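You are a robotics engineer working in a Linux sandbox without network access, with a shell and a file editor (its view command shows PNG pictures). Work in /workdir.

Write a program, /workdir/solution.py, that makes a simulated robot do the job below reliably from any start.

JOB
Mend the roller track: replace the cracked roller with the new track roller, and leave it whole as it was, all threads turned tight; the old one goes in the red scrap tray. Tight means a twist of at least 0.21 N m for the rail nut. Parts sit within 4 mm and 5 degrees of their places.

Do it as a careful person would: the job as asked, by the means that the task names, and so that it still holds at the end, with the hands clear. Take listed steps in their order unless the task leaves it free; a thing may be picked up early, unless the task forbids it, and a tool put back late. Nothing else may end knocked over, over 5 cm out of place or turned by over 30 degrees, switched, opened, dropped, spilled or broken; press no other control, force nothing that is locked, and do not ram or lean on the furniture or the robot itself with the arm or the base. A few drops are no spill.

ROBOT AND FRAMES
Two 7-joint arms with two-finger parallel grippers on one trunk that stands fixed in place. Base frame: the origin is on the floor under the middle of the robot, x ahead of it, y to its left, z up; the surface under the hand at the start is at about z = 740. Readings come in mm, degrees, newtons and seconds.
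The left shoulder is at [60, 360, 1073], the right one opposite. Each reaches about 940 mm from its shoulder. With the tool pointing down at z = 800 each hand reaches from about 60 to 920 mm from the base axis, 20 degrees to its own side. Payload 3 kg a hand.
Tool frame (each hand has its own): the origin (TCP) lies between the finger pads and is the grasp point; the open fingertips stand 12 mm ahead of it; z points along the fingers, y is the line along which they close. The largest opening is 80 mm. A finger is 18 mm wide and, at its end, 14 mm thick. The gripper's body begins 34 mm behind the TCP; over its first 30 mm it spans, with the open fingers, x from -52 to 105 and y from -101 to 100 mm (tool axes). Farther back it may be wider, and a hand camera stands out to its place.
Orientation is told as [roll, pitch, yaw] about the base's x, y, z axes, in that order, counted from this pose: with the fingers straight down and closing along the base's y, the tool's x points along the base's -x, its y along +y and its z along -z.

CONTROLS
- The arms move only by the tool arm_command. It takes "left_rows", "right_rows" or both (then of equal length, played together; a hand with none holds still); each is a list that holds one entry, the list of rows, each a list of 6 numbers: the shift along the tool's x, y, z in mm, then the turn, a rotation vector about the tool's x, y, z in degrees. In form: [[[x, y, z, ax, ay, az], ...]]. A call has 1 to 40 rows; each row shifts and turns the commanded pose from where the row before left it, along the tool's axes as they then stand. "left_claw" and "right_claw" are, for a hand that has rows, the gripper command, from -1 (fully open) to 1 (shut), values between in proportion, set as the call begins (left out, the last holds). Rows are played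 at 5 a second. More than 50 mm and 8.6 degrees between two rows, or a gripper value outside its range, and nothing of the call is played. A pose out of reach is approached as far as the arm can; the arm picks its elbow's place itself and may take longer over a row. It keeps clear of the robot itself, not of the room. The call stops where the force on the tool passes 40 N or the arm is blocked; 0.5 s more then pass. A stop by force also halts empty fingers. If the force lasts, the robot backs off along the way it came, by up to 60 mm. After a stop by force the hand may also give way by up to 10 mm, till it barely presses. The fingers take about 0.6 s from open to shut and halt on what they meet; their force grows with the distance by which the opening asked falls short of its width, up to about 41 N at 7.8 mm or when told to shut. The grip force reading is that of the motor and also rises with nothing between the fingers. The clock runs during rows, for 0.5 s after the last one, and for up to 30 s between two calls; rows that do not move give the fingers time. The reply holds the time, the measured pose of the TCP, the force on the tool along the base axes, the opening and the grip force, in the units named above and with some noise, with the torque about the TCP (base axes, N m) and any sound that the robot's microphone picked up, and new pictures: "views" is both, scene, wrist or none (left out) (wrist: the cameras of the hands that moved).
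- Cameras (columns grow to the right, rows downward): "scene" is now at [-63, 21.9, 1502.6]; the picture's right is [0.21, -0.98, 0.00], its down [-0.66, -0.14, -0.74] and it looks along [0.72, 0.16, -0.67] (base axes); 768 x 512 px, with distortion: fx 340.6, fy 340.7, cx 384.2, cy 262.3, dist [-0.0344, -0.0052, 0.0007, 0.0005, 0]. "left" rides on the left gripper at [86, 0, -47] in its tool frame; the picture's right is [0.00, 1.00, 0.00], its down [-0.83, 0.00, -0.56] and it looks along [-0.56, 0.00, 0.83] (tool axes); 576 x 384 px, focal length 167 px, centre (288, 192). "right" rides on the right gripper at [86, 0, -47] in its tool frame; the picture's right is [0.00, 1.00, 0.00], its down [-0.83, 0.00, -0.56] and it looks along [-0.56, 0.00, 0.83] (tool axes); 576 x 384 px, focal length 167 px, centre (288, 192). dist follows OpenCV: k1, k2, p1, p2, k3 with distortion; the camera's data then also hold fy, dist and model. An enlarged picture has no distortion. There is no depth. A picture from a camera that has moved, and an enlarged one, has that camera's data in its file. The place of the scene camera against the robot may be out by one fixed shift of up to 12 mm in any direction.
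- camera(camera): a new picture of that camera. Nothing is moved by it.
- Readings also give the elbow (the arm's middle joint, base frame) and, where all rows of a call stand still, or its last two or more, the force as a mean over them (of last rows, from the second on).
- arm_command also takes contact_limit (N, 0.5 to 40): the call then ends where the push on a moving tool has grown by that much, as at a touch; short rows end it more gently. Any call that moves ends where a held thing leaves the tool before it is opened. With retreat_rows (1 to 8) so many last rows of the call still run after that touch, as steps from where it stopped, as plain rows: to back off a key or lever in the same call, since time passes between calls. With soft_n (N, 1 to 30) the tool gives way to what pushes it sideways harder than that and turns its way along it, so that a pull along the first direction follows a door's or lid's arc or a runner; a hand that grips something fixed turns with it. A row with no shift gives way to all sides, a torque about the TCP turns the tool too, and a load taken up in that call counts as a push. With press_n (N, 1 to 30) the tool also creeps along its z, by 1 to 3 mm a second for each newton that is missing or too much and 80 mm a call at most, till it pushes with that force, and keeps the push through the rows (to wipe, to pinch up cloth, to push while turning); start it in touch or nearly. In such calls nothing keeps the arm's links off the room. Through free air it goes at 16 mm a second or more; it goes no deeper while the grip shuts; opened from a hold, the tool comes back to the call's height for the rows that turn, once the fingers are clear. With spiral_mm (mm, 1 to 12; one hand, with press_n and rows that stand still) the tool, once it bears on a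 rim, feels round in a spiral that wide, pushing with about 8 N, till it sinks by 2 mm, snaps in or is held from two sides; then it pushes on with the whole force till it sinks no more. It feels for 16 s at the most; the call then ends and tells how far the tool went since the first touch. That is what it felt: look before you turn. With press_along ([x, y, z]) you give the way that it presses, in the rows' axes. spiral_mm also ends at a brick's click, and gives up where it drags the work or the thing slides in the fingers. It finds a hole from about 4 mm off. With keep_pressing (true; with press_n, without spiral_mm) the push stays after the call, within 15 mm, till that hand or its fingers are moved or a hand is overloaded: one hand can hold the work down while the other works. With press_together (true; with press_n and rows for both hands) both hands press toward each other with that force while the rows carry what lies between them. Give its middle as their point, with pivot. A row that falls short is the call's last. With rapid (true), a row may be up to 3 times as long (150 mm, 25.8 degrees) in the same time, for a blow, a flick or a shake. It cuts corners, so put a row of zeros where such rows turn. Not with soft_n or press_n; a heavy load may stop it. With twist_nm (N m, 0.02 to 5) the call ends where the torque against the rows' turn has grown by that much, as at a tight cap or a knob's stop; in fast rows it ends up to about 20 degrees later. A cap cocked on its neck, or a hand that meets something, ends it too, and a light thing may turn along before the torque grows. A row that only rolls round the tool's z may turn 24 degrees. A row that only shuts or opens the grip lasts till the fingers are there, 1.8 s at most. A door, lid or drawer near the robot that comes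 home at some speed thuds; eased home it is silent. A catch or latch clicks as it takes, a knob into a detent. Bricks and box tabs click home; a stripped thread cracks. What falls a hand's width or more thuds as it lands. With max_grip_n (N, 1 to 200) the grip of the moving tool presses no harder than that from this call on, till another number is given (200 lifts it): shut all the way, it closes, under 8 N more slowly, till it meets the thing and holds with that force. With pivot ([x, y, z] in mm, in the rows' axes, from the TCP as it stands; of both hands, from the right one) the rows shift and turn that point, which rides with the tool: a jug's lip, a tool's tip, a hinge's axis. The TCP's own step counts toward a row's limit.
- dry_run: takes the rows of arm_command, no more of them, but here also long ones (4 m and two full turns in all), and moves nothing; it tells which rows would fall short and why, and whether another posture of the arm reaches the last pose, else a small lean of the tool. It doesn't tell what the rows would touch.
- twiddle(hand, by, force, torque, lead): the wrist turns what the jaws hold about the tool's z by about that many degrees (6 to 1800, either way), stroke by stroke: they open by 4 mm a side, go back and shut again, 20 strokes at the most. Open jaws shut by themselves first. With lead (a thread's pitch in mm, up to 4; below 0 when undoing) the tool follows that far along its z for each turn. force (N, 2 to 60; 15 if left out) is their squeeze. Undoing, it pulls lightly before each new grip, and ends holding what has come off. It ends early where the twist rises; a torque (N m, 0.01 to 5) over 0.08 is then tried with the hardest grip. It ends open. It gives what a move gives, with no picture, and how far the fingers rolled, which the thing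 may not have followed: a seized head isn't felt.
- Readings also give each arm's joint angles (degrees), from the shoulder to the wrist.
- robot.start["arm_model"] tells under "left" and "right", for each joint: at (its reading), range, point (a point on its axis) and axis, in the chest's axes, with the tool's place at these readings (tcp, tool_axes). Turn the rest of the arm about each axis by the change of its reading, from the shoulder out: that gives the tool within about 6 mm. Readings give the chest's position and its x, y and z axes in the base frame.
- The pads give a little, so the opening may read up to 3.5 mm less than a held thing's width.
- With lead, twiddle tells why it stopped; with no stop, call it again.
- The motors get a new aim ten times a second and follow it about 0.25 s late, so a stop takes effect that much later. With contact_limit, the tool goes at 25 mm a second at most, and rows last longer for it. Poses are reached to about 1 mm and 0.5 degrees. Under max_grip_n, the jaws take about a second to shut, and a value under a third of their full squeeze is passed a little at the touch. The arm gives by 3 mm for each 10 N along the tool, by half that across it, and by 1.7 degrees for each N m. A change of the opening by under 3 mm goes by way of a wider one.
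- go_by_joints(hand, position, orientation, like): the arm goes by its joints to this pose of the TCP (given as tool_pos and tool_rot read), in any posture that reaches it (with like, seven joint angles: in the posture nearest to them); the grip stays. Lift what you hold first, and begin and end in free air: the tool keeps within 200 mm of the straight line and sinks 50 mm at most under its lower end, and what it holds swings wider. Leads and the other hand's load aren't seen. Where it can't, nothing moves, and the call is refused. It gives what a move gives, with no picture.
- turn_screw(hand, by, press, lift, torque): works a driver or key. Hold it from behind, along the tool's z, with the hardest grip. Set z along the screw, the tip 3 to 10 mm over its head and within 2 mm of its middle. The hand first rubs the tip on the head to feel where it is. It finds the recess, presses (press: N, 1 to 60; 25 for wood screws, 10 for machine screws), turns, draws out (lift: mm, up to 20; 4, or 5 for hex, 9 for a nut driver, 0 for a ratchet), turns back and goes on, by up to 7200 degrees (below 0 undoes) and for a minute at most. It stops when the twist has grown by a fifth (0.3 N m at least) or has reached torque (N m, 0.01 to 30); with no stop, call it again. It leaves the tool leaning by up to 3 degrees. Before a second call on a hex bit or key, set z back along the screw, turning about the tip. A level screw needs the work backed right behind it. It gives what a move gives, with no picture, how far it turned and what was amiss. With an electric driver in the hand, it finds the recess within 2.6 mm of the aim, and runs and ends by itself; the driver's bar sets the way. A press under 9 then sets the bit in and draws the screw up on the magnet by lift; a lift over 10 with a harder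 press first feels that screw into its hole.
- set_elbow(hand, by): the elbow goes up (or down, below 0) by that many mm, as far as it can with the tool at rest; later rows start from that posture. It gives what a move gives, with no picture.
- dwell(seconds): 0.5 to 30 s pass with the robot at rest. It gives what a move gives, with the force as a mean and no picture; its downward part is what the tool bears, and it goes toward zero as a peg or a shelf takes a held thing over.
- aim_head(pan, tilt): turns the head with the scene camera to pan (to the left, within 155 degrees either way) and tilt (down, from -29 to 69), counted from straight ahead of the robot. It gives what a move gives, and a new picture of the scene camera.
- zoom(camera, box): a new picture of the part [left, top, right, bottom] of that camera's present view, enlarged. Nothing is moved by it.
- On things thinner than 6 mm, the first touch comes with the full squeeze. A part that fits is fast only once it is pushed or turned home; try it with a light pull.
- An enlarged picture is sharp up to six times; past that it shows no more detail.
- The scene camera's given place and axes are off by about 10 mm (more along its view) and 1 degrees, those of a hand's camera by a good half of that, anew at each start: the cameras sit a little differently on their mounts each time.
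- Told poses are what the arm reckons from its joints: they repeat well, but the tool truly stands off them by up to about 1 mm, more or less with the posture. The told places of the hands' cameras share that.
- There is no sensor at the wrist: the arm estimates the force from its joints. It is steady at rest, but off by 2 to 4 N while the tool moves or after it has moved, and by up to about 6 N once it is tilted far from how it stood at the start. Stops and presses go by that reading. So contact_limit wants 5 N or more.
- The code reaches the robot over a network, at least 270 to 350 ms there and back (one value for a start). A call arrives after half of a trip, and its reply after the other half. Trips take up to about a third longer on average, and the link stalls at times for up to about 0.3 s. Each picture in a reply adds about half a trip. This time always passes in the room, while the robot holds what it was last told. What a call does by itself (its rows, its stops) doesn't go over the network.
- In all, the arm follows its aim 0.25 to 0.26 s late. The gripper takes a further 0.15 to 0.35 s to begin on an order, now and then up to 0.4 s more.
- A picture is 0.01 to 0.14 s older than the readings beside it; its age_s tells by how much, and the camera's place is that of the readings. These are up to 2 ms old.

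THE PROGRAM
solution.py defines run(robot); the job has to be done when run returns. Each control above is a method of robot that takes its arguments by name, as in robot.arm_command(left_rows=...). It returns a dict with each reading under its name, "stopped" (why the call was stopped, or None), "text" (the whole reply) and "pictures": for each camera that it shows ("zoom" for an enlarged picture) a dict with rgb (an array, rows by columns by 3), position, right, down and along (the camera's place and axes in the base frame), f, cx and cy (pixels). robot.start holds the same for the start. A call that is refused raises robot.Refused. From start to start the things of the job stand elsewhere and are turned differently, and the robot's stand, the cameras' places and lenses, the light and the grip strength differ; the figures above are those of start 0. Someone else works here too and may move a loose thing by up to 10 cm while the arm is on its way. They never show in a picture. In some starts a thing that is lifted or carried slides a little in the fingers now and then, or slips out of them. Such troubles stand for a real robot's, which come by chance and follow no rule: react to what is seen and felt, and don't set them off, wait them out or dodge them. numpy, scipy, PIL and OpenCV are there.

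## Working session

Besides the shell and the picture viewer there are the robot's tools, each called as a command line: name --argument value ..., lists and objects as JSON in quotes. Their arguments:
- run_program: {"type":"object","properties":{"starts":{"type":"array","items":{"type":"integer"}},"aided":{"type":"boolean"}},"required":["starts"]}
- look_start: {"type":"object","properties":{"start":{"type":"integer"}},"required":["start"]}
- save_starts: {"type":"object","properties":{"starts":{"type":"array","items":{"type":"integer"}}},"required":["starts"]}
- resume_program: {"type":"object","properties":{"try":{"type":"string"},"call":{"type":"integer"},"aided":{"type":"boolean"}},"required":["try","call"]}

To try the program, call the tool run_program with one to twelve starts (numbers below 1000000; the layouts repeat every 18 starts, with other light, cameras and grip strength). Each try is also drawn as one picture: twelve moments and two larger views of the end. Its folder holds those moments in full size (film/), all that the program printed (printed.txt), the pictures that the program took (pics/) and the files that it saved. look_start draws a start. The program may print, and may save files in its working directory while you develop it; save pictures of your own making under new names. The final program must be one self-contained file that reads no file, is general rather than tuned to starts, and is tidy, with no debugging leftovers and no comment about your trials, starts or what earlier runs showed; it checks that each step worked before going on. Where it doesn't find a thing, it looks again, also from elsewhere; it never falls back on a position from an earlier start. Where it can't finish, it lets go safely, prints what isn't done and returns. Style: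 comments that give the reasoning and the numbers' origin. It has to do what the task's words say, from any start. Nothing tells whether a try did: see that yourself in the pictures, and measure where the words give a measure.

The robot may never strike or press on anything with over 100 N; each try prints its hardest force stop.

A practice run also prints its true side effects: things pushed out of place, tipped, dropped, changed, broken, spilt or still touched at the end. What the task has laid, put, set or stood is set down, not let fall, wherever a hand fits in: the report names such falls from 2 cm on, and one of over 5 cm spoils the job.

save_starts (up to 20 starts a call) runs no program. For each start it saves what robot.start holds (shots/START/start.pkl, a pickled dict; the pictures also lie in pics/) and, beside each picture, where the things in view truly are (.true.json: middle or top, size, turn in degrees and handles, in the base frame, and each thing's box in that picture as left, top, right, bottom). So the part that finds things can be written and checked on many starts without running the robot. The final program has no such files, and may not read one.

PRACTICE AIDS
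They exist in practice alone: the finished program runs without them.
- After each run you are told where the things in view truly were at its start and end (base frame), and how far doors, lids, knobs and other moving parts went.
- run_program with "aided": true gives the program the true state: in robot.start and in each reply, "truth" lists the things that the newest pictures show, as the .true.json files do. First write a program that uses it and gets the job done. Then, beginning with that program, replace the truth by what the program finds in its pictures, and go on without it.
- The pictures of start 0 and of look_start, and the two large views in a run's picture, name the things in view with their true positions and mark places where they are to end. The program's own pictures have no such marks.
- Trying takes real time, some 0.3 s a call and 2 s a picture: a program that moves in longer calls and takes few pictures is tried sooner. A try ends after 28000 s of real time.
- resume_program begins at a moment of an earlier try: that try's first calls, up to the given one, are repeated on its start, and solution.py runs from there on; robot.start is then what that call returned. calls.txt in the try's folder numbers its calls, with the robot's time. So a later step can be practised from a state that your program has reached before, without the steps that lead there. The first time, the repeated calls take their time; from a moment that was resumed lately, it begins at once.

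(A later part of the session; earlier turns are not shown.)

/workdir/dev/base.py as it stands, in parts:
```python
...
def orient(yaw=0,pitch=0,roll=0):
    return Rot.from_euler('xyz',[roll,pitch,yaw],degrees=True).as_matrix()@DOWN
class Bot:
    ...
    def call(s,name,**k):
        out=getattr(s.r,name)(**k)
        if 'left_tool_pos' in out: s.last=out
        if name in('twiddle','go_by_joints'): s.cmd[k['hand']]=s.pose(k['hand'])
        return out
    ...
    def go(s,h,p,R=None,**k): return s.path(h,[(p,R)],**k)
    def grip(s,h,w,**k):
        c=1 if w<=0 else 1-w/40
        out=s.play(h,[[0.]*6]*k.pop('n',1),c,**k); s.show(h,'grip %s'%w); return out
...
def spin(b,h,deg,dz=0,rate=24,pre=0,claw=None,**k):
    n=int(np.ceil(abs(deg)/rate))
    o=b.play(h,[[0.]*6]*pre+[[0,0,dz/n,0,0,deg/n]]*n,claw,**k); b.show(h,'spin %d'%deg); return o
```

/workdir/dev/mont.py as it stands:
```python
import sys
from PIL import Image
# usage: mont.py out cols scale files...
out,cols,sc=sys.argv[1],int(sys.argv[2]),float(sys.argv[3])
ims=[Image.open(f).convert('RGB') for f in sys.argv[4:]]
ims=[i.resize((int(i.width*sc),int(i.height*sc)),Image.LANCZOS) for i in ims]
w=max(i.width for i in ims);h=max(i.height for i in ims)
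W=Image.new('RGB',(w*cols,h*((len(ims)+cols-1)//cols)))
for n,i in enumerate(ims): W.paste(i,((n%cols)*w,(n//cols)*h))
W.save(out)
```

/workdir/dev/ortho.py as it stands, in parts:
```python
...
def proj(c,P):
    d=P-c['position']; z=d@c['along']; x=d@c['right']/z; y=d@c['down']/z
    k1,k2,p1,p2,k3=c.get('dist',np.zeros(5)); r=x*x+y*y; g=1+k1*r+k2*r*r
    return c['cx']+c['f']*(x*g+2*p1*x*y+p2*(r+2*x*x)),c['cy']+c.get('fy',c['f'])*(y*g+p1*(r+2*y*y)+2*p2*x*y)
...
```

View /workdir/dev/v.png

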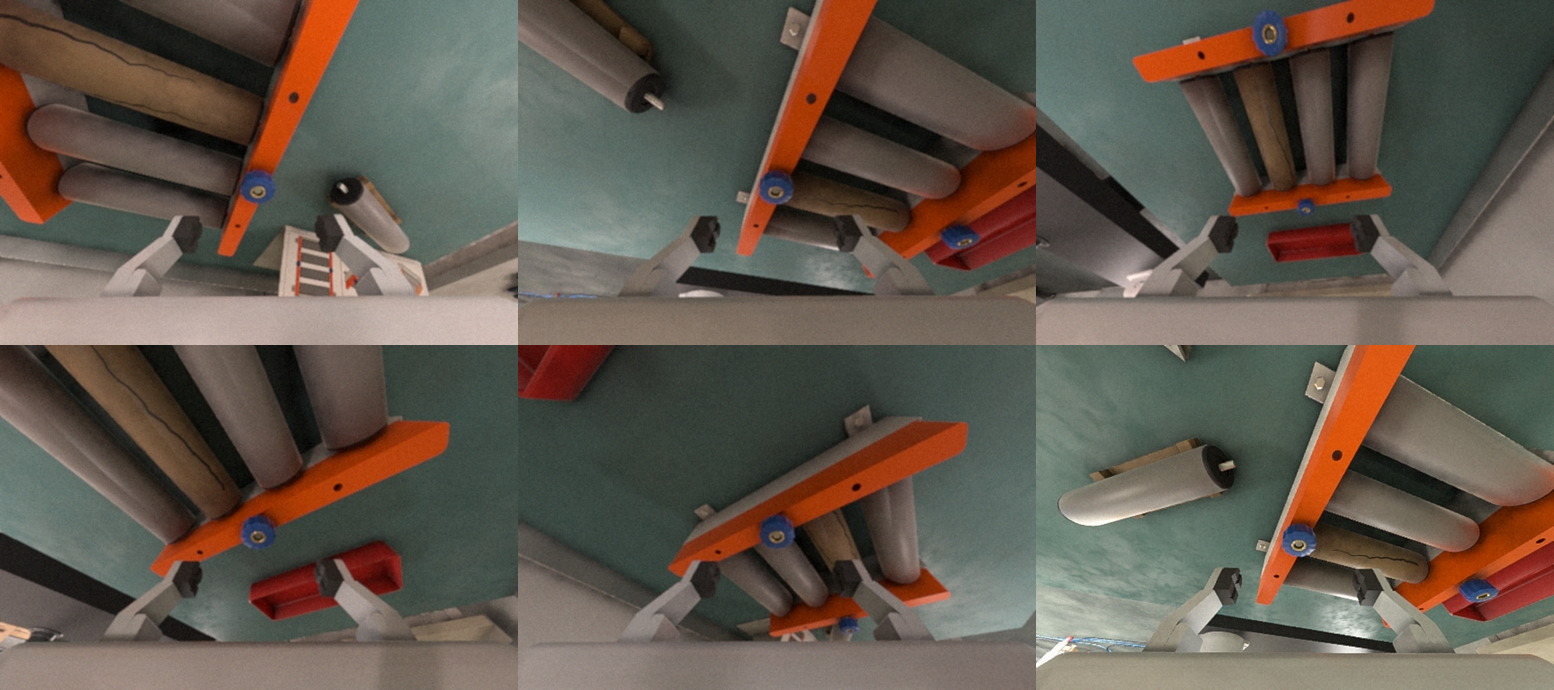

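```bash
cd /workdir && cat > src/10_geometry.py <<'E'
import cv2
import numpy as np
from scipy import ndimage
from scipy.optimize import least_squares
from scipy.spatial.transform import Rotation


# --------------------------------------------------------------------------------------------
# Poses: 4 x 4 matrices in mm; angles in degrees.
# --------------------------------------------------------------------------------------------

def pose(x=0.0, y=0.0, z=0.0, roll=0.0, pitch=0.0, yaw=0.0):
    T = np.eye(4)
    T[:3, :3] = Rotation.from_euler("xyz", [roll, pitch, yaw], degrees=True).as_matrix()
    T[:3, 3] = x, y, z
    return T


def inverse(T):
    return np.linalg.inv(T)


def apply(T, points):
    return np.asarray(points, float) @ T[:3, :3].T + T[:3, 3]


def nudged(T, step):
    """T shifted by step[:3] and turned about its own origin by step[3:], both in base axes."""
    moved = T.copy()
    moved[:3, :3] = Rotation.from_rotvec(step[3:], degrees=True).as_matrix() @ T[:3, :3]
    moved[:3, 3] += step[:3]
    return moved


def difference(A, B):
    """The step that nudges A to B."""
    turn = Rotation.from_matrix(B[:3, :3] @ A[:3, :3].T).as_rotvec(degrees=True)
    return np.r_[B[:3, 3] - A[:3, 3], turn]


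def raised(T, by):
    return pose(z=by) @ T


def at_height(T, z):
    return raised(T, z - T[2, 3])


def heading(T):
    return np.degrees(np.arctan2(T[1, 0], T[0, 0]))


def wrap(angle, period=360.0):
    return (angle + period / 2) % period - period / 2


def angle_between(a, b):
    return np.degrees(np.arctan2(np.linalg.norm(np.cross(a, b)), np.dot(a, b)))


def ramp(value, zero, one):
    return np.clip((value - zero) / (one - zero), 0.0, 1.0)


def grid(*axes):
    return np.stack(np.meshgrid(*axes, indexing="ij"), -1).reshape(-1, len(axes))


def box_points(low, high, step=6.0):
    """Points on the surface of a box."""
    low, high = np.asarray(low, float), np.asarray(high, float)
    points = grid(*[np.linspace(a, b, int(np.ceil((b - a) / step)) + 1) for a, b in zip(low, high)])
    return points[((points == low) | (points == high)).any(1)]


UP = np.array([0.0, 0.0, 1.0])
E
cat > src/30_vision.py <<'E'


# --------------------------------------------------------------------------------------------
# Seeing: the outline of a part's model is fitted to the colour edges in one or more pictures.
# --------------------------------------------------------------------------------------------

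def hue_saturation_value(rgb):
    hsv = cv2.cvtColor(np.float32(rgb).reshape(-1, 1, 3), cv2.COLOR_RGB2HSV).reshape(rgb.shape)
    return hsv[..., 0], hsv[..., 1], hsv[..., 2]


# Each gives 0..1. The limits lie midway to the nearest other colour on the bench, and are
# soft, since brightness and colour cast differ between cameras.
def orange(rgb):
    hue, saturation, value = hue_saturation_value(rgb)
    return ramp(hue, 5, 10) * ramp(hue, 38, 30) * ramp(saturation, 0.55, 0.72) * ramp(value, 35, 60)


def red(rgb):
    hue, saturation, value = hue_saturation_value(rgb)
    return ramp(abs(wrap(hue + 4)), 18, 12) * ramp(saturation, 0.35, 0.55) * ramp(value, 20, 35)


def blue(rgb):
    hue, saturation, value = hue_saturation_value(rgb)
    return ramp(hue, 203, 213) * ramp(hue, 275, 255) * ramp(saturation, 0.25, 0.42) * ramp(value, 18, 30)


def green(rgb):
    hue, saturation, _ = hue_saturation_value(rgb)
    return ramp(hue, 70, 100) * ramp(hue, 216, 208) * ramp(saturation, 0.04, 0.12)


def circle(radius, corners):
    angles = np.arange(corners) * 2 * np.pi / corners
    return np.c_[radius * np.cos(angles), radius * np.sin(angles)]


def rounded_rectangle(length, width, radius):
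    outline = []
    for quarter, (sx, sy) in enumerate([(1, 1), (-1, 1), (-1, -1), (1, -1)]):
        angles = np.radians(90 * quarter + np.linspace(0, 90, 4))
        outline += list(zip(sx * (length / 2 - radius) + radius * np.cos(angles),
                            sy * (width / 2 - radius) + radius * np.sin(angles)))
    return np.array(outline)


class Prism:
    """An outline drawn out along z, kept as sample points on the edges between its faces.

    A camera sees an edge as part of the outline where just one of its two faces is turned
    toward it. Bores and uncoloured ends border on a face that never counts as seen."""

    def __init__(self, outline, bottom, top, spacing, colour, bores=(), ends=True, frame=np.eye(4)):
        self.colour = colour
        count = len(outline)
        lid, base, unseen = count, count + 1, count + 2
        low, high = [np.c_[outline, np.full(count, z)] for z in (bottom, top)]
        normals = np.r_[np.cross(np.roll(low, -1, 0) - low, UP), [UP * ends, -UP * ends, 0 * UP]]
        anchors = np.r_[low, [high[0], low[0], low[0]]]
        edges = []
        for i in range(count):
            j = (i + 1) % count
            edges += [(high[i], high[j], lid, i), (low[i], low[j], i, base), (low[j], high[j], i, j)]
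        for x, radius in bores:
            ring = circle(radius, 20) + (x, 0)
            for a, b in zip(ring, np.roll(ring, -1, 0)):
                edges += [(np.r_[a, top], np.r_[b, top], unseen, lid),
                          (np.r_[a, bottom], np.r_[b, bottom], base, unseen)]
        samples = []
        for a, b, left, right in edges:
            pieces = int(np.ceil(np.linalg.norm(b - a) / spacing))
            samples += [(a + (b - a) * (k + 0.5) / pieces, (b - a) / pieces, left, right)
                        for k in range(pieces)]
        points, tangents, self.left, self.right = map(np.array, zip(*samples))
        self.points, self.anchors = apply(frame, points), apply(frame, anchors)
        self.tangents, self.normals = tangents @ frame[:3, :3].T, normals @ frame[:3, :3].T
        self.dark_beyond = np.maximum(self.left, self.right) >= (unseen if ends else lid)

    def outline(self, eye):
        """Points, tangents (part on their left) and dark-beyond flags as seen from eye."""
        facing = np.einsum("ij,ij->i", eye - self.anchors, self.normals) > 0
        sense = facing[self.left].astype(int) - facing[self.right]
        shown = sense != 0
        return self.points[shown], self.tangents[shown] * sense[shown, None], self.dark_beyond[shown]


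NUT = Prism(circle(NUT_RADIUS - 1.2 * abs(np.sin(np.arange(40) * np.pi / 4)), 40),
            NUT_COLLAR - NUT_HEIGHT / 2, NUT_HEIGHT / 2, 1.3, blue, bores=[(0, 6.5)])
RAIL = Prism(rounded_rectangle(RAIL_LENGTH, RAIL_WIDTH, 4), -RAIL_HEIGHT / 2, RAIL_HEIGHT / 2, 3, orange,
             bores=[(-DOWEL_X, 3.5), (0, 4.5), (DOWEL_X, 3.5)])
ROLLER = Prism(circle(ROLLER_RADIUS, 48), -TUBE_LENGTH / 2, TUBE_LENGTH / 2, 4, None, ends=False,
               frame=pose(pitch=90))
TRAY = Prism(rounded_rectangle(TRAY_LENGTH, TRAY_WIDTH, 12), -TRAY_HEIGHT / 2, TRAY_HEIGHT / 2, 5, red)


class View:
    """An undistorted picture and where it was taken from."""

    def __init__(self, picture, mount, grippers=()):
        self.rgb = cv2.GaussianBlur(np.float32(picture["rgb"]), (0, 0), 0.6)
        self.told = np.eye(4)
        axes = np.c_[picture["right"], picture["down"], picture["along"]]
        self.told[:3, :3] = Rotation.from_matrix(axes).as_matrix()
        self.told[:3, 3] = picture["position"]
        self.f = picture["f"]
        self.centre = np.array([picture["cx"], picture["cy"]]) - 0.5
        self.size = np.array(self.rgb.shape[1::-1])
        self.grippers = grippers
        self.remount(mount)

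    def remount(self, mount):
        """mount: where the camera truly sits, in the frame of its told place."""
        self.pose = self.told @ mount
        self.eye = self.pose[:3, 3]

    def project(self, points):
        local = (np.asarray(points) - self.eye) @ self.pose[:3, :3]
        return self.centre + self.f * local[..., :2] / np.maximum(local[..., 2:], 1e-3)

    def on_plane(self, pixels, z):
        pixels = np.atleast_2d(pixels)
        rays = np.c_[(pixels - self.centre) / self.f, np.ones(len(pixels))] @ self.pose[:3, :3].T
        return self.eye + rays * (z - self.eye[2]) / np.minimum(rays[:, 2:], -1e-3)

    def shows(self, points):
        """Whether the points lie in the picture and not behind a gripper."""
        pixels = self.project(points)
        shown = ((pixels > 3) & (pixels < self.size - 4)).all(-1)
        for hand, boxes in self.grippers:
            eye = apply(inverse(hand), self.eye)
            rays = apply(inverse(hand), points) - eye + 1e-9
            for low, high in boxes:
                if not ((low - 12 < eye) & (eye < high + 12)).all():    # not the camera's own housing
                    a, b = (low - eye) / rays, (high - eye) / rays
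                    enter, leave = np.minimum(a, b).max(-1), np.maximum(a, b).min(-1)
                    shown &= ~((enter < leave) & (enter < 1) & (leave > 0))
        return shown

    def sample(self, pixels, image=None):
        """The picture (or an image of its size) at an n x m array of pixels."""
        pixels = np.float32(np.clip(pixels, -1, self.size))
        return cv2.remap(self.rgb if image is None else image, pixels, None, cv2.INTER_LINEAR,
                         borderMode=cv2.BORDER_REPLICATE)


class Scan:
    """The edge strength along short lines across the expected outline of a shape."""

    STEP = 0.5          # px between samples on a line
    FLANK = 5           # samples to either side at which the two colours of an edge are read

    def __init__(self, view, shape, T, reach):
        local, tangents, dark_beyond = shape.outline(apply(inverse(T), view.eye))
        shown = view.shows(apply(T, local))
        self.view, self.local, self.points = view, local[shown], apply(T, local[shown])
        self.pixels = view.project(self.points)
        along = (view.project(apply(T, self.local + 0.01 * tangents[shown])) - self.pixels) / 0.01
        length = np.linalg.norm(along, axis=1) + 1e-9
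        self.normals = np.c_[-along[:, 1], along[:, 0]] / length[:, None]
        self.weights = np.minimum(length / 1.5, 1.0)    # samples within a pixel tell the same
        half = int(reach / self.STEP)
        self.offsets = np.arange(-half, half + 1) * self.STEP
        self.strength = np.zeros((len(self.points), len(self.offsets)))
        if len(self.points):
            self.strength = self.measure(shape, half, dark_beyond[shown, None])

    def measure(self, shape, half, dark_beyond):
        flank = self.FLANK
        line = np.arange(-half - flank, half + flank + 1) * self.STEP
        colours = self.view.sample(self.pixels[:, None] + line[:, None] * self.normals[:, None])
        inner, outer = colours[:, :-2 * flank], colours[:, 2 * flank:]
        slope = np.linalg.norm(colours[:, 2:] - colours[:, :-2], axis=2)[:, flank - 1:1 - flank]
        darker = ramp(outer.max(2) / (inner.max(2) + 1), 0.95, 0.75)
        if shape.colour is None:
            fitting = (1 - 0.8 * green(inner)) * (1 - orange(inner)) * np.where(dark_beyond, 0.3 + 0.7 * darker, 1)
        else:
            fitting = shape.colour(inner) * np.maximum(1 - shape.colour(outer), dark_beyond * darker)
        self.slope = slope
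        return slope * fitting

    def jacobian(self, origin):
        """How far each line's edge moves (px) for each unit of a nudge about origin."""
        steps = [np.broadcast_to(axis, self.points.shape) for axis in np.eye(3)]
        steps += [np.radians(np.cross(axis, self.points - origin)) for axis in np.eye(3)]
        return np.stack([((self.view.project(self.points + 0.01 * step) - self.pixels) * self.normals).sum(1)
                         for step in steps], 1) / 0.01

    def edges(self):
        """The offset of the strongest edge on each line, and its weight (0 if there is none)."""
        rows = np.arange(len(self.points))
        if not len(rows):
            return np.zeros(0), np.zeros(0)
        slope = self.slope
        crest = (slope[:, 1:-1] >= slope[:, :-2]) & (slope[:, 1:-1] > slope[:, 2:])
        strength = self.strength[:, 1:-1] * crest
        best = strength.argmax(1)
        before, peak, after = [slope[rows, best + k] for k in range(3)]
        shift = np.clip(0.5 * (after - before) / np.maximum(2 * peak - before - after, 1e-6), -1, 1)
        return self.offsets[best + 1] + shift * self.STEP, self.weights * ramp(strength[rows, best], 3, 8)


def scan_all(parts, views, T, reach):
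    return [Scan(view, shape, T @ place, reach) for view in views for shape, place in parts]


def fit(parts, views, start, freedom):
    """Fit a rigid group of (shape, place in the group) to the views.

    The columns of freedom are the nudges by which the start may be off. Returns the pose and
    the share of its outline that lies on an edge."""
    T, total = start, np.zeros(freedom.shape[1])
    random = np.random.default_rng(0)

    def slopes(scans):
        return np.concatenate([scan.jacobian(T[:3, 3]) for scan in scans]) @ freedom

    # First the outline is moved as a whole, so that single stray edges can't mislead it.
    for share in (1.0, 0.35):
        J = slopes(scan_all(parts, views, T, 1))
        if len(J) < 12:
            return start, 0.0
        reach = np.clip(2 * share * np.percentile(np.linalg.norm(J, axis=1), 80), 4, 70)
        scans = scan_all(parts, views, T, reach)
        merit = np.concatenate([scan.weights[:, None] * scan.strength ** 2 / (scan.strength ** 2 + 100)
                                for scan in scans])
        best, spread = np.zeros(len(total)), share
        for blur in np.geomspace(max(reach / 8, 1.0), 1.0, 7):
            smooth = ndimage.gaussian_filter1d(merit, blur / Scan.STEP, axis=1, mode="constant")
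            smooth[:, [0, -1]] = 0
            trials = np.r_[[best], best + spread * random.standard_normal((300, len(best)))]
            columns = np.clip(np.rint(trials @ J.T / Scan.STEP).astype(int) + merit.shape[1] // 2,
                              0, merit.shape[1] - 1)
            score = smooth[np.arange(len(J)), columns].sum(1)
            best = trials[np.argmax(score * (1 - 0.01 * ((total + trials) ** 2).sum(1)))]
            spread *= 0.6
        T, total = nudged(T, freedom @ best), total + best

    # Then least squares on the nearest edges, with less and less say for the outliers.
    for reach, tolerance in ((5, 2.0), (4, 1.2), (3, 0.8), (2.5, 0.6)):
        scans = scan_all(parts, views, T, reach)
        offsets, weights = map(np.concatenate, zip(*[scan.edges() for scan in scans]))
        J, step = slopes(scans), np.zeros(len(total))
        for _ in range(4):
            say = weights / (1 + ((offsets - J @ step) / tolerance) ** 2)
            step = np.linalg.solve(J.T @ (J * say[:, None]) + np.eye(len(step)), J.T @ (say * offsets) - total)
        T, total = nudged(T, freedom @ step), total + step
    expected = sum(scan.weights.sum() for scan in scans)
    return T, weights[abs(offsets - J @ step) < 1.2].sum() / max(expected, 12)


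def fit_one(shape, views, start, freedom):
    return fit([(shape, np.eye(4))], views, start, freedom)


def leeway(x=0, y=0, z=0, roll=0, pitch=0, yaw=0, axes=np.eye(4)):
    """A freedom for fit: so many mm and degrees along and about the axes of a pose."""
    sizes = np.array([x, y, z, roll, pitch, yaw], float)
    return (np.kron(np.eye(2), axes[:3, :3]) * sizes)[:, sizes > 0]
E
cat > src/20_sizes.py <<'E'


# --------------------------------------------------------------------------------------------
# Sizes of the parts (mm), as measured on them. A part's frame lies at its middle with z up and
# x along its length; the track's frame lies on the table under its middle, x along the rails.
# --------------------------------------------------------------------------------------------

TABLE_Z = 740.0
NUT_RADIUS, NUT_HEIGHT, NUT_COLLAR = 15.0, 18.0, 4.0
RAIL_LENGTH, RAIL_WIDTH, RAIL_HEIGHT = 296.0, 22.0, 40.0
DOWEL_X = 75.0
ROLLER_RADIUS, TUBE_LENGTH, AXLE_LENGTH = 25.0, 190.0, 233.0
TRAY_LENGTH, TRAY_WIDTH, TRAY_HEIGHT = 290.0, 120.0, 40.0
STUD_Y = 115.0
E
cat > dev/tv.py <<'E'
import glob,pickle,sys,time
for f in sorted(glob.glob('/workdir/src/[1-9]*.py')): exec(open(f).read())
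np.set_printoptions(precision=2,suppress=True,linewidth=170)
def load(f,mount=np.eye(4)):
    d=pickle.load(open(f,'rb')); v=View(d['pic'],mount); v.d=d; return v
def draw(v,items,sc=2):
    im=cv2.resize(np.uint8(v.rgb),None,fx=sc,fy=sc,interpolation=cv2.INTER_CUBIC)
    for sh,T in items:
        s=Scan(v,sh,T,2.5); o,w=s.edges()
        for p,a,b in zip(s.pixels,o,w):
            q=np.rint((p+.5)*sc-.5).astype(int); im[q[1],q[0]]=(0,255,0) if b>0 and abs(a)<1.2 else (255,0,255)
    return im[...,::-1]
E
cat > dev/t1.py <<'E'
exec(open('/workdir/dev/tv.py').read())
ims=[]
F=leeway(4,4,4,.5,.5,1)
v=load('runs/005_start13/p0.pkl'); T,s=fit_one(NUT,[v],pose(429,165,749),leeway(4,4,4,.3,.3,12)); print(T[:3,3],s); ims.append(draw(v,[(NUT,T)],2)[130:600,300:800])
v=load('runs/005_start13/p2.pkl'); T,s=fit_one(RAIL,[v],pose(640,165,880),F); print(T[:3,3],s); ims.append(draw(v,[(RAIL,T)],2)[200:670,320:820])
v=load('runs/013_start15/s2.pkl'); T,s=fit_one(ROLLER,[v],pose(490,252,765,yaw=102),leeway(15,15,3,yaw=2)); print(T[:3,3],s); ims.append(draw(v,[(ROLLER,T)],1)[:470,160:660])
v=load('runs/013_start15/s1.pkl'); P=[(RAIL,pose(0,y,70)) for y in(115,-115)]+[(NUT,pose(0,y,99,yaw=90)) for y in(115,-115)]
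t=time.time();T,s=fit(P,[v],pose(740,150,740),leeway(15,15,10,.5,.5,1)); print(T[:3,3],s,time.time()-t)
a=draw(v,[(sh,T@p) for sh,p in P]+[(ROLLER,T@pose(x,0,45,yaw=90)) for x in (-112.5,-37.5)],3)[300:1200,400:1900]
cv2.imwrite('dev/v.png',np.vstack([np.hstack(ims),a]))
E
python3 dev/t1.py
```

```text
[428.58 163.99 743.35] 0.40853658536585363
[641.42 164.24 872.13] 0.4459388494230498
[510.13 243.33 779.18] 0.8538437968472554
[758.93 139.4  757.79] 0.7375640730851357 0.11017942428588867
```

View /workdir/dev/v.png

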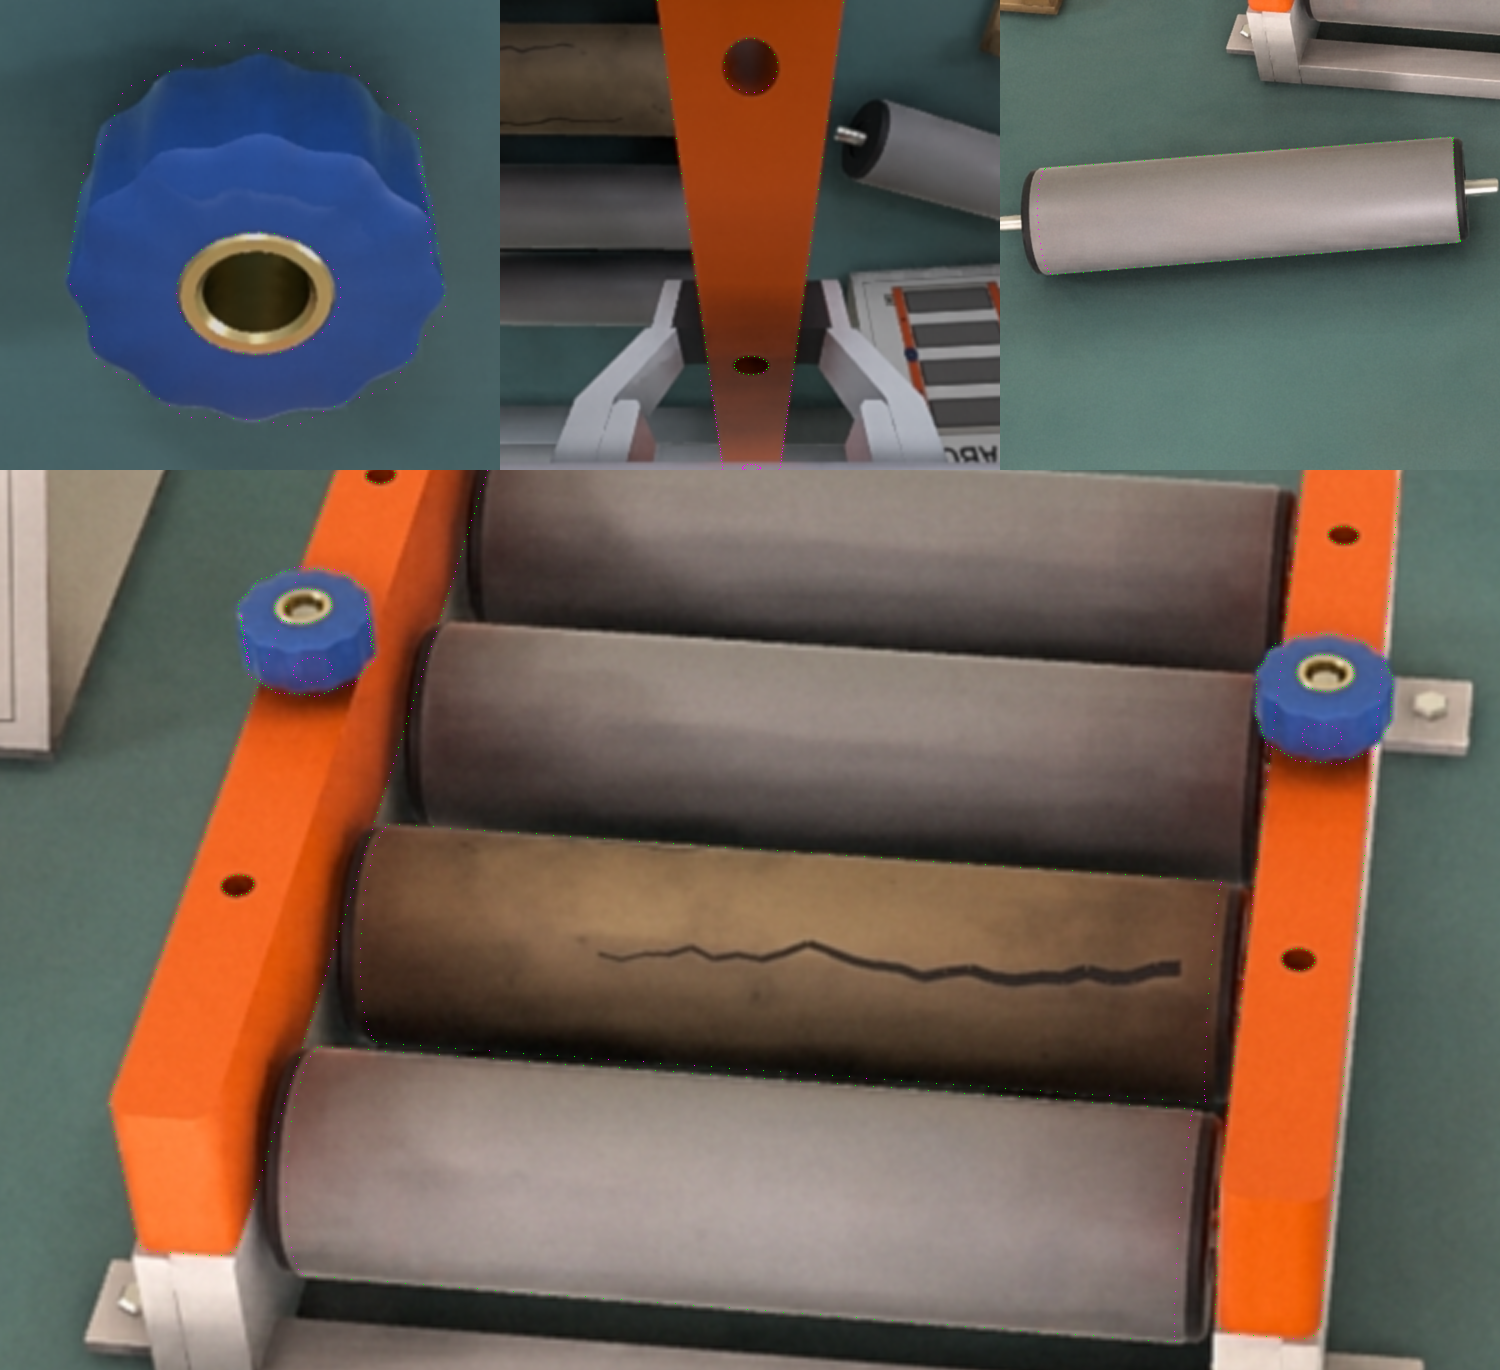

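```bash
cd /workdir && python3 - <<'E'
s=open('src/30_vision.py').read()
s=s.replace("NUT_RADIUS - 1.2 * abs(np.sin(np.arange(40) * np.pi / 4)), 40)","NUT_RADIUS - 0.9 * abs(np.sin(np.arange(48) * np.pi / 4)), 48)")
s+='''

def calibrate(sightings, parts, track, mount_error, part_freedom):
    """Find how a camera truly sits on its mount, from views of the track.

    sightings: (view, pose of the track as fitted in that view alone). Every part may move by
    part_freedom from its place on the track. Returns the mount and the parts' poses."""
    count = part_freedom.shape[1]
    mount_scale = np.repeat(mount_error, 3)

    def unpack(x):
        steps = x[6:].reshape(len(parts), count)
        return (nudged(np.eye(4), x[:6] * mount_scale),
                [nudged(track @ place, part_freedom @ step) for (_, place), step in zip(parts, steps)])

    def residuals(x, matches):
        mount, poses = unpack(x)
        for view, _ in sightings:
            view.remount(mount)
        return np.concatenate([0.3 * x] + [
            np.sqrt(weights) * (((scan.view.project(apply(poses[i], scan.local)) - scan.pixels)
                                 * scan.normals).sum(1) - offsets) for i, scan, offsets, weights in matches])

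    x = np.zeros(6 + count * len(parts))
    expected = [[seen @ place for _, place in parts] for _, seen in sightings]
    for loss in ("soft_l1", "cauchy", "cauchy"):
        scans = [(i, Scan(view, shape, poses[i], 3)) for (view, _), poses in zip(sightings, expected)
                 for i, (shape, _) in enumerate(parts)]
        matches = [(i, scan, *scan.edges()) for i, scan in scans]
        x = least_squares(residuals, x, args=(matches,), loss=loss, f_scale=0.6, max_nfev=40).x
        residuals(x, matches)
        expected = [unpack(x)[1]] * len(sightings)
    return unpack(x)
'''
open('src/30_vision.py','w').write(s)
E
sed -i 's/15.0, 18.0, 4.0/15.0, 18.0, 6.0/; s/25.0, 190.0/25.0, 194.0/' src/20_sizes.py
cat > dev/t2.py <<'E'
exec(open('/workdir/dev/tv.py').read())
P=[(RAIL,pose(0,y,70)) for y in(115,-115)]+[(NUT,pose(0,y,99)) for y in(115,-115)]
out={}
for d in sorted(glob.glob('runs/013*')):
    t0=time.time()
    tru=load(d+'/s0.pkl').d['truth']; mid=np.mean([t['centre'] for t in tru if t['name']=='rail nut'],0); T0=pose(*mid[:2],740)
    G=nudged(T0,np.r_[3,-2,2,0,0,.5])
    S=[];sup=[]
    for i in range(5):
        v=load(f'{d}/c{i}.pkl'); T,s=fit(P,[v],G,leeway(6,6,6,.6,.6,1)); S.append((v,T)); sup.append(s)
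    M,poses=calibrate(S,P,G,(5,.6),leeway(10,10,10,yaw=3))
    print(d[9:],np.array(sup),difference(np.eye(4),M),'%.1f'%(time.time()-t0)); print('    ',*[difference(T0@p,q)[[0,1,2,5]] for (_,p),q in zip(P,poses)])
    v=load(d+'/s1.pkl'); T,s=fit(P,[v],T0,leeway(15,15,10,.5,.5,1))
    Ms,_=calibrate([(v,T)],P,T0,(10,1),leeway()); print('     scene',round(s,2),difference(np.eye(4),Ms))
    out[d]=(M,Ms,poses,T0)
pickle.dump(out,open('dev/cal.pkl','wb'))
E
python3 dev/t2.py
```

```text
start0 [0.68 0.59 0.71 0.73 0.67] [-0.05 -0.79 26.16 -0.28  0.19 -0.12] 0.8
     [ -0.52  -0.49 -15.54  -0.05] [ -0.62  -0.39 -15.47   0.03] [ -0.63  -0.56 -16.16  -0.39] [ -0.54  -0.26 -16.06  -0.05]
     scene 0.77 [-6.56  4.75 21.5  -1.2   0.07 -0.4 ]
start1 [0.72 0.62 0.77 0.77 0.67] [-10.34   3.25  -1.75  -0.22  -0.17  -0.08] 0.7
     [-0.77 -0.2   5.6  -0.01] [-1.01 -0.34  5.64 -0.16] [-0.86 -0.24  4.92  0.5 ] [-0.9  -0.33  4.93  0.13]
     scene 0.3 [ 4.09 -9.06  8.37 -0.9  -0.07 -0.52]
start10 [0.64 0.57 0.75 0.72 0.66] [-0.86 -4.35 10.35  0.26 -0.06 -0.18] 0.7
     [ 0.5  -0.19 -8.17 -0.03] [ 0.5  -0.41 -7.95 -0.  ] [ 0.18 -0.24 -8.7   0.17] [-0.03 -0.32 -8.9   0.16]
     scene 0.81 [-5.38 11.    2.5  -0.62 -0.58 -0.38]
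start12 [0.65 0.56 0.72 0.73 0.67] [  3.57 -24.86  43.96   0.01   0.16   0.41] 0.7
     [ -0.4   -0.14 -48.59  -0.05] [ -0.39  -0.65 -48.17   0.01] [ -0.6   -0.19 -49.13   0.47] [ -0.5   -0.52 -48.88  -0.14]
     scene 0.72 [ -0.25   8.2  -10.05   0.3   -0.15   0.31]
start14 [0.61 0.59 0.73 0.72 0.62] [ 1.24 -8.34 10.35 -0.08 -0.25  0.47] 0.7
     [  0.01   0.14 -20.96   0.08] [ -0.02   0.03 -21.35  -0.01] [ -0.33   0.16 -22.13  -0.32] [ -0.35   0.05 -22.27  -1.  ]
     scene 0.82 [-1.6  -5.14 -0.46 -0.13 -0.05  0.25]
start15 [0.7  0.58 0.8  0.76 0.67] [ 2.54 -0.39  5.25 -0.23  0.03  0.31] 0.7
     [-0.   -0.32 -6.76  0.01] [ 0.04 -0.46 -6.57  0.01] [-0.26 -0.28 -7.42  0.42] [-0.15 -0.34 -7.34  0.99]
     scene 0.79 [ 1.49 10.93  0.1  -0.7  -0.68 -0.46]
start2 [0.73 0.65 0.75 0.75 0.68] [ -2.54 -42.48  51.89   0.18   0.23  -0.59] 0.7
     [ -0.96  -1.17 -73.37   0.03] [ -0.78  -1.13 -73.36   0.06] [ -1.24  -1.24 -74.08   0.2 ] [ -1.12  -1.03 -74.21  -1.75]
     scene 0.82 [17.06  2.71 27.32  0.03  0.23 -0.6 ]
start4 [0.73 0.53 0.77 0.71 0.7 ] [  4.9  -10.79  17.58  -0.25  -0.26   0.13] 0.7
     [  0.25   0.51 -14.95   0.09] [  0.27   0.38 -15.37   0.03] [  0.18   0.5  -15.65   0.49] [  0.11   0.37 -16.2   -0.59]
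     scene 0.83 [ 9.66  8.39 -3.95 -0.06 -0.62  0.42]
start5 [0.73 0.62 0.8  0.72 0.67] [-3.84  5.9  -9.45 -0.1   0.07  0.53] 0.7
     [ 0.06 -0.24 12.17 -0.02] [-0.13 -0.4  12.31 -0.02] [-0.11 -0.18 11.59  0.2 ] [-0.22 -0.36 11.53 -1.63]
     scene 0.74 [-1.39 -9.9  11.53 -0.71  0.03  0.04]
start7 [0.77 0.63 0.71 0.78 0.72] [ -4.72 -12.78   1.6   -0.26  -0.26   0.24] 0.7
     [ -0.29   0.45 -18.71   0.08] [ -0.06   0.4  -18.85   0.01] [ -0.47   0.37 -19.17   0.13] [ -0.17   0.61 -19.6   -0.74]
     scene 0.82 [ 1.46 -7.38  3.21 -0.85  0.13 -0.51]
```

```bash
cd /workdir && sed -i 's/leeway(10,10,10,yaw=3)/leeway(10,10,0,yaw=3)/' dev/t2.py && cat > dev/t3.py <<'E'
exec(open('/workdir/dev/tv.py').read())
V=[(load('runs/005_start13/p0.pkl'),pose(429,165,749)),(load('runs/002_start13/a1z.pkl'),pose(640,165,839)),(load('runs/003_start13/n1.pkl'),pose(640,165,839))]
def nut(h,r,d): return Prism(circle(15 - d * abs(np.sin(np.arange(48) * np.pi / 4)), 48),9-h,9,1.3,blue,bores=[(0,r)])
for h,r,d in [(11,6.5,.9),(11.5,6.5,.9),(12,6.5,.9),(12.5,6.5,.9),(13,6.5,.9),(12,6.2,.9),(12,6.8,.9),(12,6.5,.7),(12,6.5,1.1),(12,6.5,1.3)]:
    R=[fit_one(nut(h,r,d),[v],T,leeway(4,4,4,.5,.5,5)) for v,T in V]
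    print(h,r,d,*[(np.r_[difference(T0,T)[:5],s]) for (T,s),(v,T0) in zip(R,V)])
cal=pickle.load(open('dev/cal.pkl','rb'))
for L in (190,191,192,193,194,195,196):
    sh=Prism(circle(25, 48), -L/2,L/2, 4, None, ends=False,frame=pose(pitch=90)); S=[];E=[]
    for d,(M,Ms,poses,T0) in cal.items():
        a=load(d+'/s2.pkl',Ms); b=load(d+'/r0.pkl',M)
        t=[t for t in load(d+'/s0.pkl').d['truth'] if t['name']=='track roller' and t['centre'][2]<780][0]; T0=pose(*t['centre'],yaw=(t['yaw']+135)%180-135)
        Ta,sa=fit_one(sh,[a],T0,leeway(5,5,3,yaw=2)); Tb,sb=fit_one(sh,[b],T0,leeway(5,5,3,yaw=2)); S.append((sa,sb)); E.append(np.r_[(inverse(T0)@Ta)[:3,3],(inverse(T0)@Tb)[:3,3]])
    print(L,np.mean(S,0),np.min(S,0),np.median(E,0),np.std(E,0))
E
python3 dev/t2.py | head -9; python3 dev/t3.py
```

```text
start0 [0.68 0.59 0.71 0.73 0.67] [-0.15  9.25 11.53 -0.25  0.21 -0.09] 0.6
     [-0.51 -0.47  2.   -0.09] [-0.62 -0.38  2.   -0.06] [-0.53 -0.58  2.   -0.29] [-0.52 -0.12  2.   -0.24]
     scene 0.77 [-6.56  4.75 21.5  -1.2   0.07 -0.4 ]
start1 [0.72 0.62 0.77 0.77 0.67] [-10.39   1.41   1.13  -0.2   -0.16  -0.08] 0.6
     [-0.77 -0.19  2.   -0.02] [-0.96 -0.37  2.   -0.21] [-0.86 -0.28  2.    0.85] [-0.85 -0.1   2.   -0.18]
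     scene 0.3 [ 4.09 -9.06  8.37 -0.9  -0.07 -0.52]
start10 [0.64 0.57 0.75 0.72 0.66] [-0.94  1.51  1.97  0.28 -0.05 -0.16] 0.6
     [ 0.5  -0.2   2.   -0.04] [ 0.49 -0.42  2.   -0.08] [ 0.22 -0.32  2.    0.18] [ 0.05 -0.01  2.   -0.5 ]
     scene 0.81 [-5.38 11.    2.5  -0.62 -0.58 -0.38]
11 6.5 0.9 [-0.44 -1.2  -6.49 -0.11  0.33  0.68] [-0.73 -0.88 -5.88  0.09  0.52  0.62] [-2.5  -0.86 -5.82  0.23 -0.64  0.29]
11.5 6.5 0.9 [-0.14 -1.2  -6.59  0.01  1.07  0.66] [-0.37 -0.89 -6.19  0.13  0.79  0.67] [-1.38 -0.83 -6.35 -0.06 -0.15  0.37]
12 6.5 0.9 [ 0.38 -1.16 -7.01 -0.17  1.74  0.65] [-0.01 -0.91 -6.49  0.21  0.93  0.71] [-0.81 -0.81 -6.6   0.01  0.19  0.46]
12.5 6.5 0.9 [ 1.26 -1.2  -7.79 -0.05  1.17  0.55] [ 0.38 -0.9  -6.85  0.14  0.98  0.69] [ 0.18 -0.9  -7.11 -0.1   0.1   0.45]
13 6.5 0.9 [ 2.26 -1.17 -8.81  0.13  0.73  0.55] [ 0.63 -0.92 -7.09  0.13  0.89  0.62] [ 2.24 -0.97 -8.33 -0.47 -0.31  0.48]
12 6.2 0.9 [ 0.44 -1.19 -7.11 -0.07  0.9   0.66] [-0.06 -0.9  -6.44 -0.1   0.8   0.71] [-0.88 -0.82 -6.46 -0.03 -0.86  0.53]
12 6.8 0.9 [ 0.51 -1.17 -7.16 -0.18  0.81  0.55] [-0.24 -0.92 -6.39  0.11  0.4   0.61] [-0.58 -0.84 -6.87  0.07  0.14  0.38]
12 6.5 0.7 [ 0.79 -1.24 -7.45  0.16  1.56  0.66] [ 0.58 -0.89 -7.18  0.08  1.    0.82] [-0.42 -0.84 -6.8   0.06  0.07  0.52]
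12 6.5 1.1 [-0.05 -1.21 -6.43 -0.05  1.41  0.65] [-0.34 -0.9  -6.06  0.19  0.91  0.7 ] [-1.2  -0.8  -6.39  0.02  0.18  0.46]
12 6.5 1.3 [-0.39 -1.2  -6.06  0.08  1.29  0.62] [-0.64 -0.9  -5.66  0.17  0.88  0.68] [-1.52 -0.78 -6.22  0.16  0.27  0.43]
190 [0.75 0.97] [0.19 0.93] [ 1.87 -2.61  2.74 -2.31 -0.86  3.93] [3.77 3.24 1.39 0.66 0.53 0.25]
191 [0.83 0.97] [0.19 0.94] [ 0.92 -5.15  5.94 -1.74 -0.76  3.41] [3.99 4.56 1.96 0.61 0.5  0.25]
192 [0.86 0.97] [0.18 0.94] [ 0.66 -3.73  4.36 -1.18 -0.64  2.91] [3.31 3.88 1.3  0.57 0.47 0.36]
193 [0.87 0.98] [0.2  0.93] [ 0.38 -1.87  2.28 -0.62 -0.53  2.41] [1.99 2.69 0.61 0.52 0.44 0.5 ]
194 [0.87 0.98] [0.18 0.93] [ 0.07  0.06 -0.32 -0.08 -0.44  2.02] [0.87 1.95 0.83 0.5  0.43 0.69]
195 [0.87 0.97] [0.19 0.92] [-0.55  2.87 -2.93  0.47 -0.33  1.65] [1.12 1.58 1.89 0.47 0.4  0.78]
196 [0.84 0.96] [0.17 0.88] [-1.15  5.22 -5.23  1.03 -0.24  1.37] [1.52 2.68 3.22 0.45 0.37 0.89]
```

```bash
cd /workdir && sed -i 's/NUT_RADIUS - 0.9 \*/NUT_RADIUS - 0.7 */; s/bores=\[(0, 6.5)\]/bores=[(0, 6.3)]/' src/30_vision.py && cat > dev/e13.py <<'E'
def run(robot):
    b=Bot(robot); h='left'; b.quiet=True
    b.grip(h,60)
    S=np.array([640,165,846.])
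    for x,y in [(0,52),(0,60),(0,70),(0,85),(0,100),(0,108),(-16,80),(-24,80),(-32,80),(-40,80),(24,80),(32,80),(-30,0),(-45,0),(50,0),(90,0),(105,0),(90,22),(90,32)]:
        R=orient(0); p=S-R@[x,y,0]
        b.go(h,p+[0,0,16],R); o=b.go(h,p+[0,0,-20 if y<75 and x==0 else -22],R,contact_limit=7,step=5)
        if not o['stopped']:
            b.go(h,p+[0,0,16],R)
            R=orient(-180 if y>40 else (-90 if x<0 else 90))
            if y>40: spin(b,h,180)
            p=S-R@[x,y,0]; b.go(h,p+[0,0,16],R); o=b.go(h,p+[0,0,-70],R,contact_limit=7,step=5)
        print((x,y),round(846-o['left_tool_pos'][2],1),'hit' if o['stopped'] else '-',end=' | ')
        b.go(h,p+[0,0,16],R)
        if y>40 and abs(b.last['left_tool_rot'][2])>170: spin(b,h,-180)
    print()
    c=np.array([669,325,765.]); yaw=-106
    for off in (15,30,45):
        R=orient(yaw); p=c+R[:,0]*off+[0,0,1]
        b.go(h,p+[0,0,130],R); b.go(h,p,R); b.grip(h,0); b.go(h,p+[0,0,100]); b.call('dwell',seconds=3)
        t=[t for t in b.call('camera',camera=h)['truth'] if t['name']=='track roller' and t['centre'][1]>200]; print(off,[(x['centre'],x['tilt']) for x in t],end=' ')
        b.go(h,p+[0,0,-5],contact_limit=8,step=3); b.grip(h,60); b.go(h,p+[0,0,130]); b.call('dwell',seconds=3)
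        t=[t for t in b.call('camera',camera=h)['truth'] if t['name']=='track roller' and t['centre'][1]>200][0]; print('->',t['centre'],t['yaw']); c=np.array(t['centre'])
E
cat dev/base.py dev/e13.py > solution.py
```

```text
(no output)
```

resume_program --try "005_start13" --call 42 --aided true

```text
start 13: the program ran to its end; ended at 668 s after 168 calls; force stops 0; side effects: none; picture: runs/014_start13/film.png
truly, at the start (base frame, mm): track roller middle [528.0, 50.0, 785.0], turned -90.0 degrees; track roller middle [669.0, 325.0, 765.0], turned 74.0 degrees; track roller middle [678.0, 50.0, 785.0], turned -90.0 degrees; track roller middle [753.0, 50.0, 785.0], turned -90.0 degrees; guide rail middle [640.0, 165.0, 810.0], turned -90.0 degrees; guide rail middle [640.0, -65.0, 810.0], turned -90.0 degrees; rail nut middle [640.0, 165.0, 839.0], turned -90.0 degrees; rail nut middle [640.0, -65.0, 839.0], turned -90.0 degrees; cracked roller middle [603.0, 50.0, 785.0], turned -90.0 degrees; red scrap tray top [640.0, -320.0, 745.0], turned -90.0 degrees; red scrap tray middle [640.0, -320.0, 760.0], turned -90.0 degrees; roller rest middle [560.0, 370.0, 749.0], turned -90.0 degrees; leaflet middle [858.0, 470.0, 873.0], turned -84.0 degrees
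truly, at the end (base frame, mm): track roller middle [528.0, 50.0, 785.0], turned -90.0 degrees; track roller middle [669.0, 325.0, 765.0], turned 74.0 degrees; track roller middle [678.0, 50.0, 785.0], turned -90.0 degrees; track roller middle [753.0, 50.0, 785.0], turned -90.0 degrees; guide rail middle [401.0, 259.0, 760.0], turned -90.0 degrees; guide rail middle [640.0, -65.0, 810.0], turned -90.0 degrees; rail nut middle [429.0, 165.0, 749.0], turned -91.0 degrees; rail nut middle [640.0, -65.0, 839.0], turned -90.0 degrees; cracked roller middle [603.0, 50.0, 785.0], turned -90.0 degrees; red scrap tray top [640.0, -320.0, 745.0], turned -90.0 degrees; roller rest middle [560.0, 370.0, 749.0], turned -90.0 degrees; leaflet middle [858.0, 470.0, 873.0], turned -84.0 degrees; red scrap tray middle [640.0, -320.0, 760.0], turned -90.0 degrees
(0, 52) 12.2 hit | (0, 60) 34.4 hit | (0, 70) 34.2 hit | (0, 85) 34.5 hit | (0, 100) 39.8 hit | (0, 108) 44.1 hit | (-16, 80) 34.6 hit | (-24, 80) 44.3 hit | (-32, 80) 44.7 hit | (-40, 80) 47.4 hit | (24, 80) 70.6 - | (32, 80) 70.5 - | (-30, 0) 45.0 hit | (-45, 0) 45.0 hit | (50, 0) 69.8 - | (90, 0) 51.3 hit | (105, 0) 49.0 hit | (90, 22) 48.7 hit | (90, 32) 44.6 hit | 
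15 [([669.0, 325.0, 765.0], 0)] -> [669.0, 325.0, 765.0] 74.0
30 [([669.0, 325.0, 765.0], 0)] -> [669.0, 325.0, 765.0] 74.0
45 [([669.0, 325.0, 765.0], 0)] -> [669.0, 325.0, 765.0] 74.0
```

```bash
cd /workdir/runs/014_start13; ls pics | tail -12 | tr '\n' ' '; for f in $(ls pics/*left.json | tail -6 | head -2); do cat $f; echo; done; python3 ../../dev/mont.py /workdir/dev/v.png 3 .6 film/09* film/10* $(ls pics/*left.png | tail -6 | head -1)
```

```text
210_left.json 210_left.png 216_left.json 216_left.png 222_left.json 222_left.png 227_left.json 227_left.png 234_left.json 234_left.png 239_left.json 239_left.png {"position": [749.4, 300.6, 912.0], "right": [-0.4501, -0.893, -0.0021], "down": [-0.7376, 0.3704, 0.5645], "along": [-0.5033, 0.2556, -0.8254], "f": 166.7, "cx": 288.0, "cy": 192.0, "age_s": 0.071}
{"position": [750.3, 300.8, 942.7], "right": [-0.4502, -0.8929, -0.0029], "down": [-0.7376, 0.3701, 0.5648], "along": [-0.5032, 0.2564, -0.8253], "f": 166.7, "cx": 288.0, "cy": 192.0, "age_s": 0.078}
```

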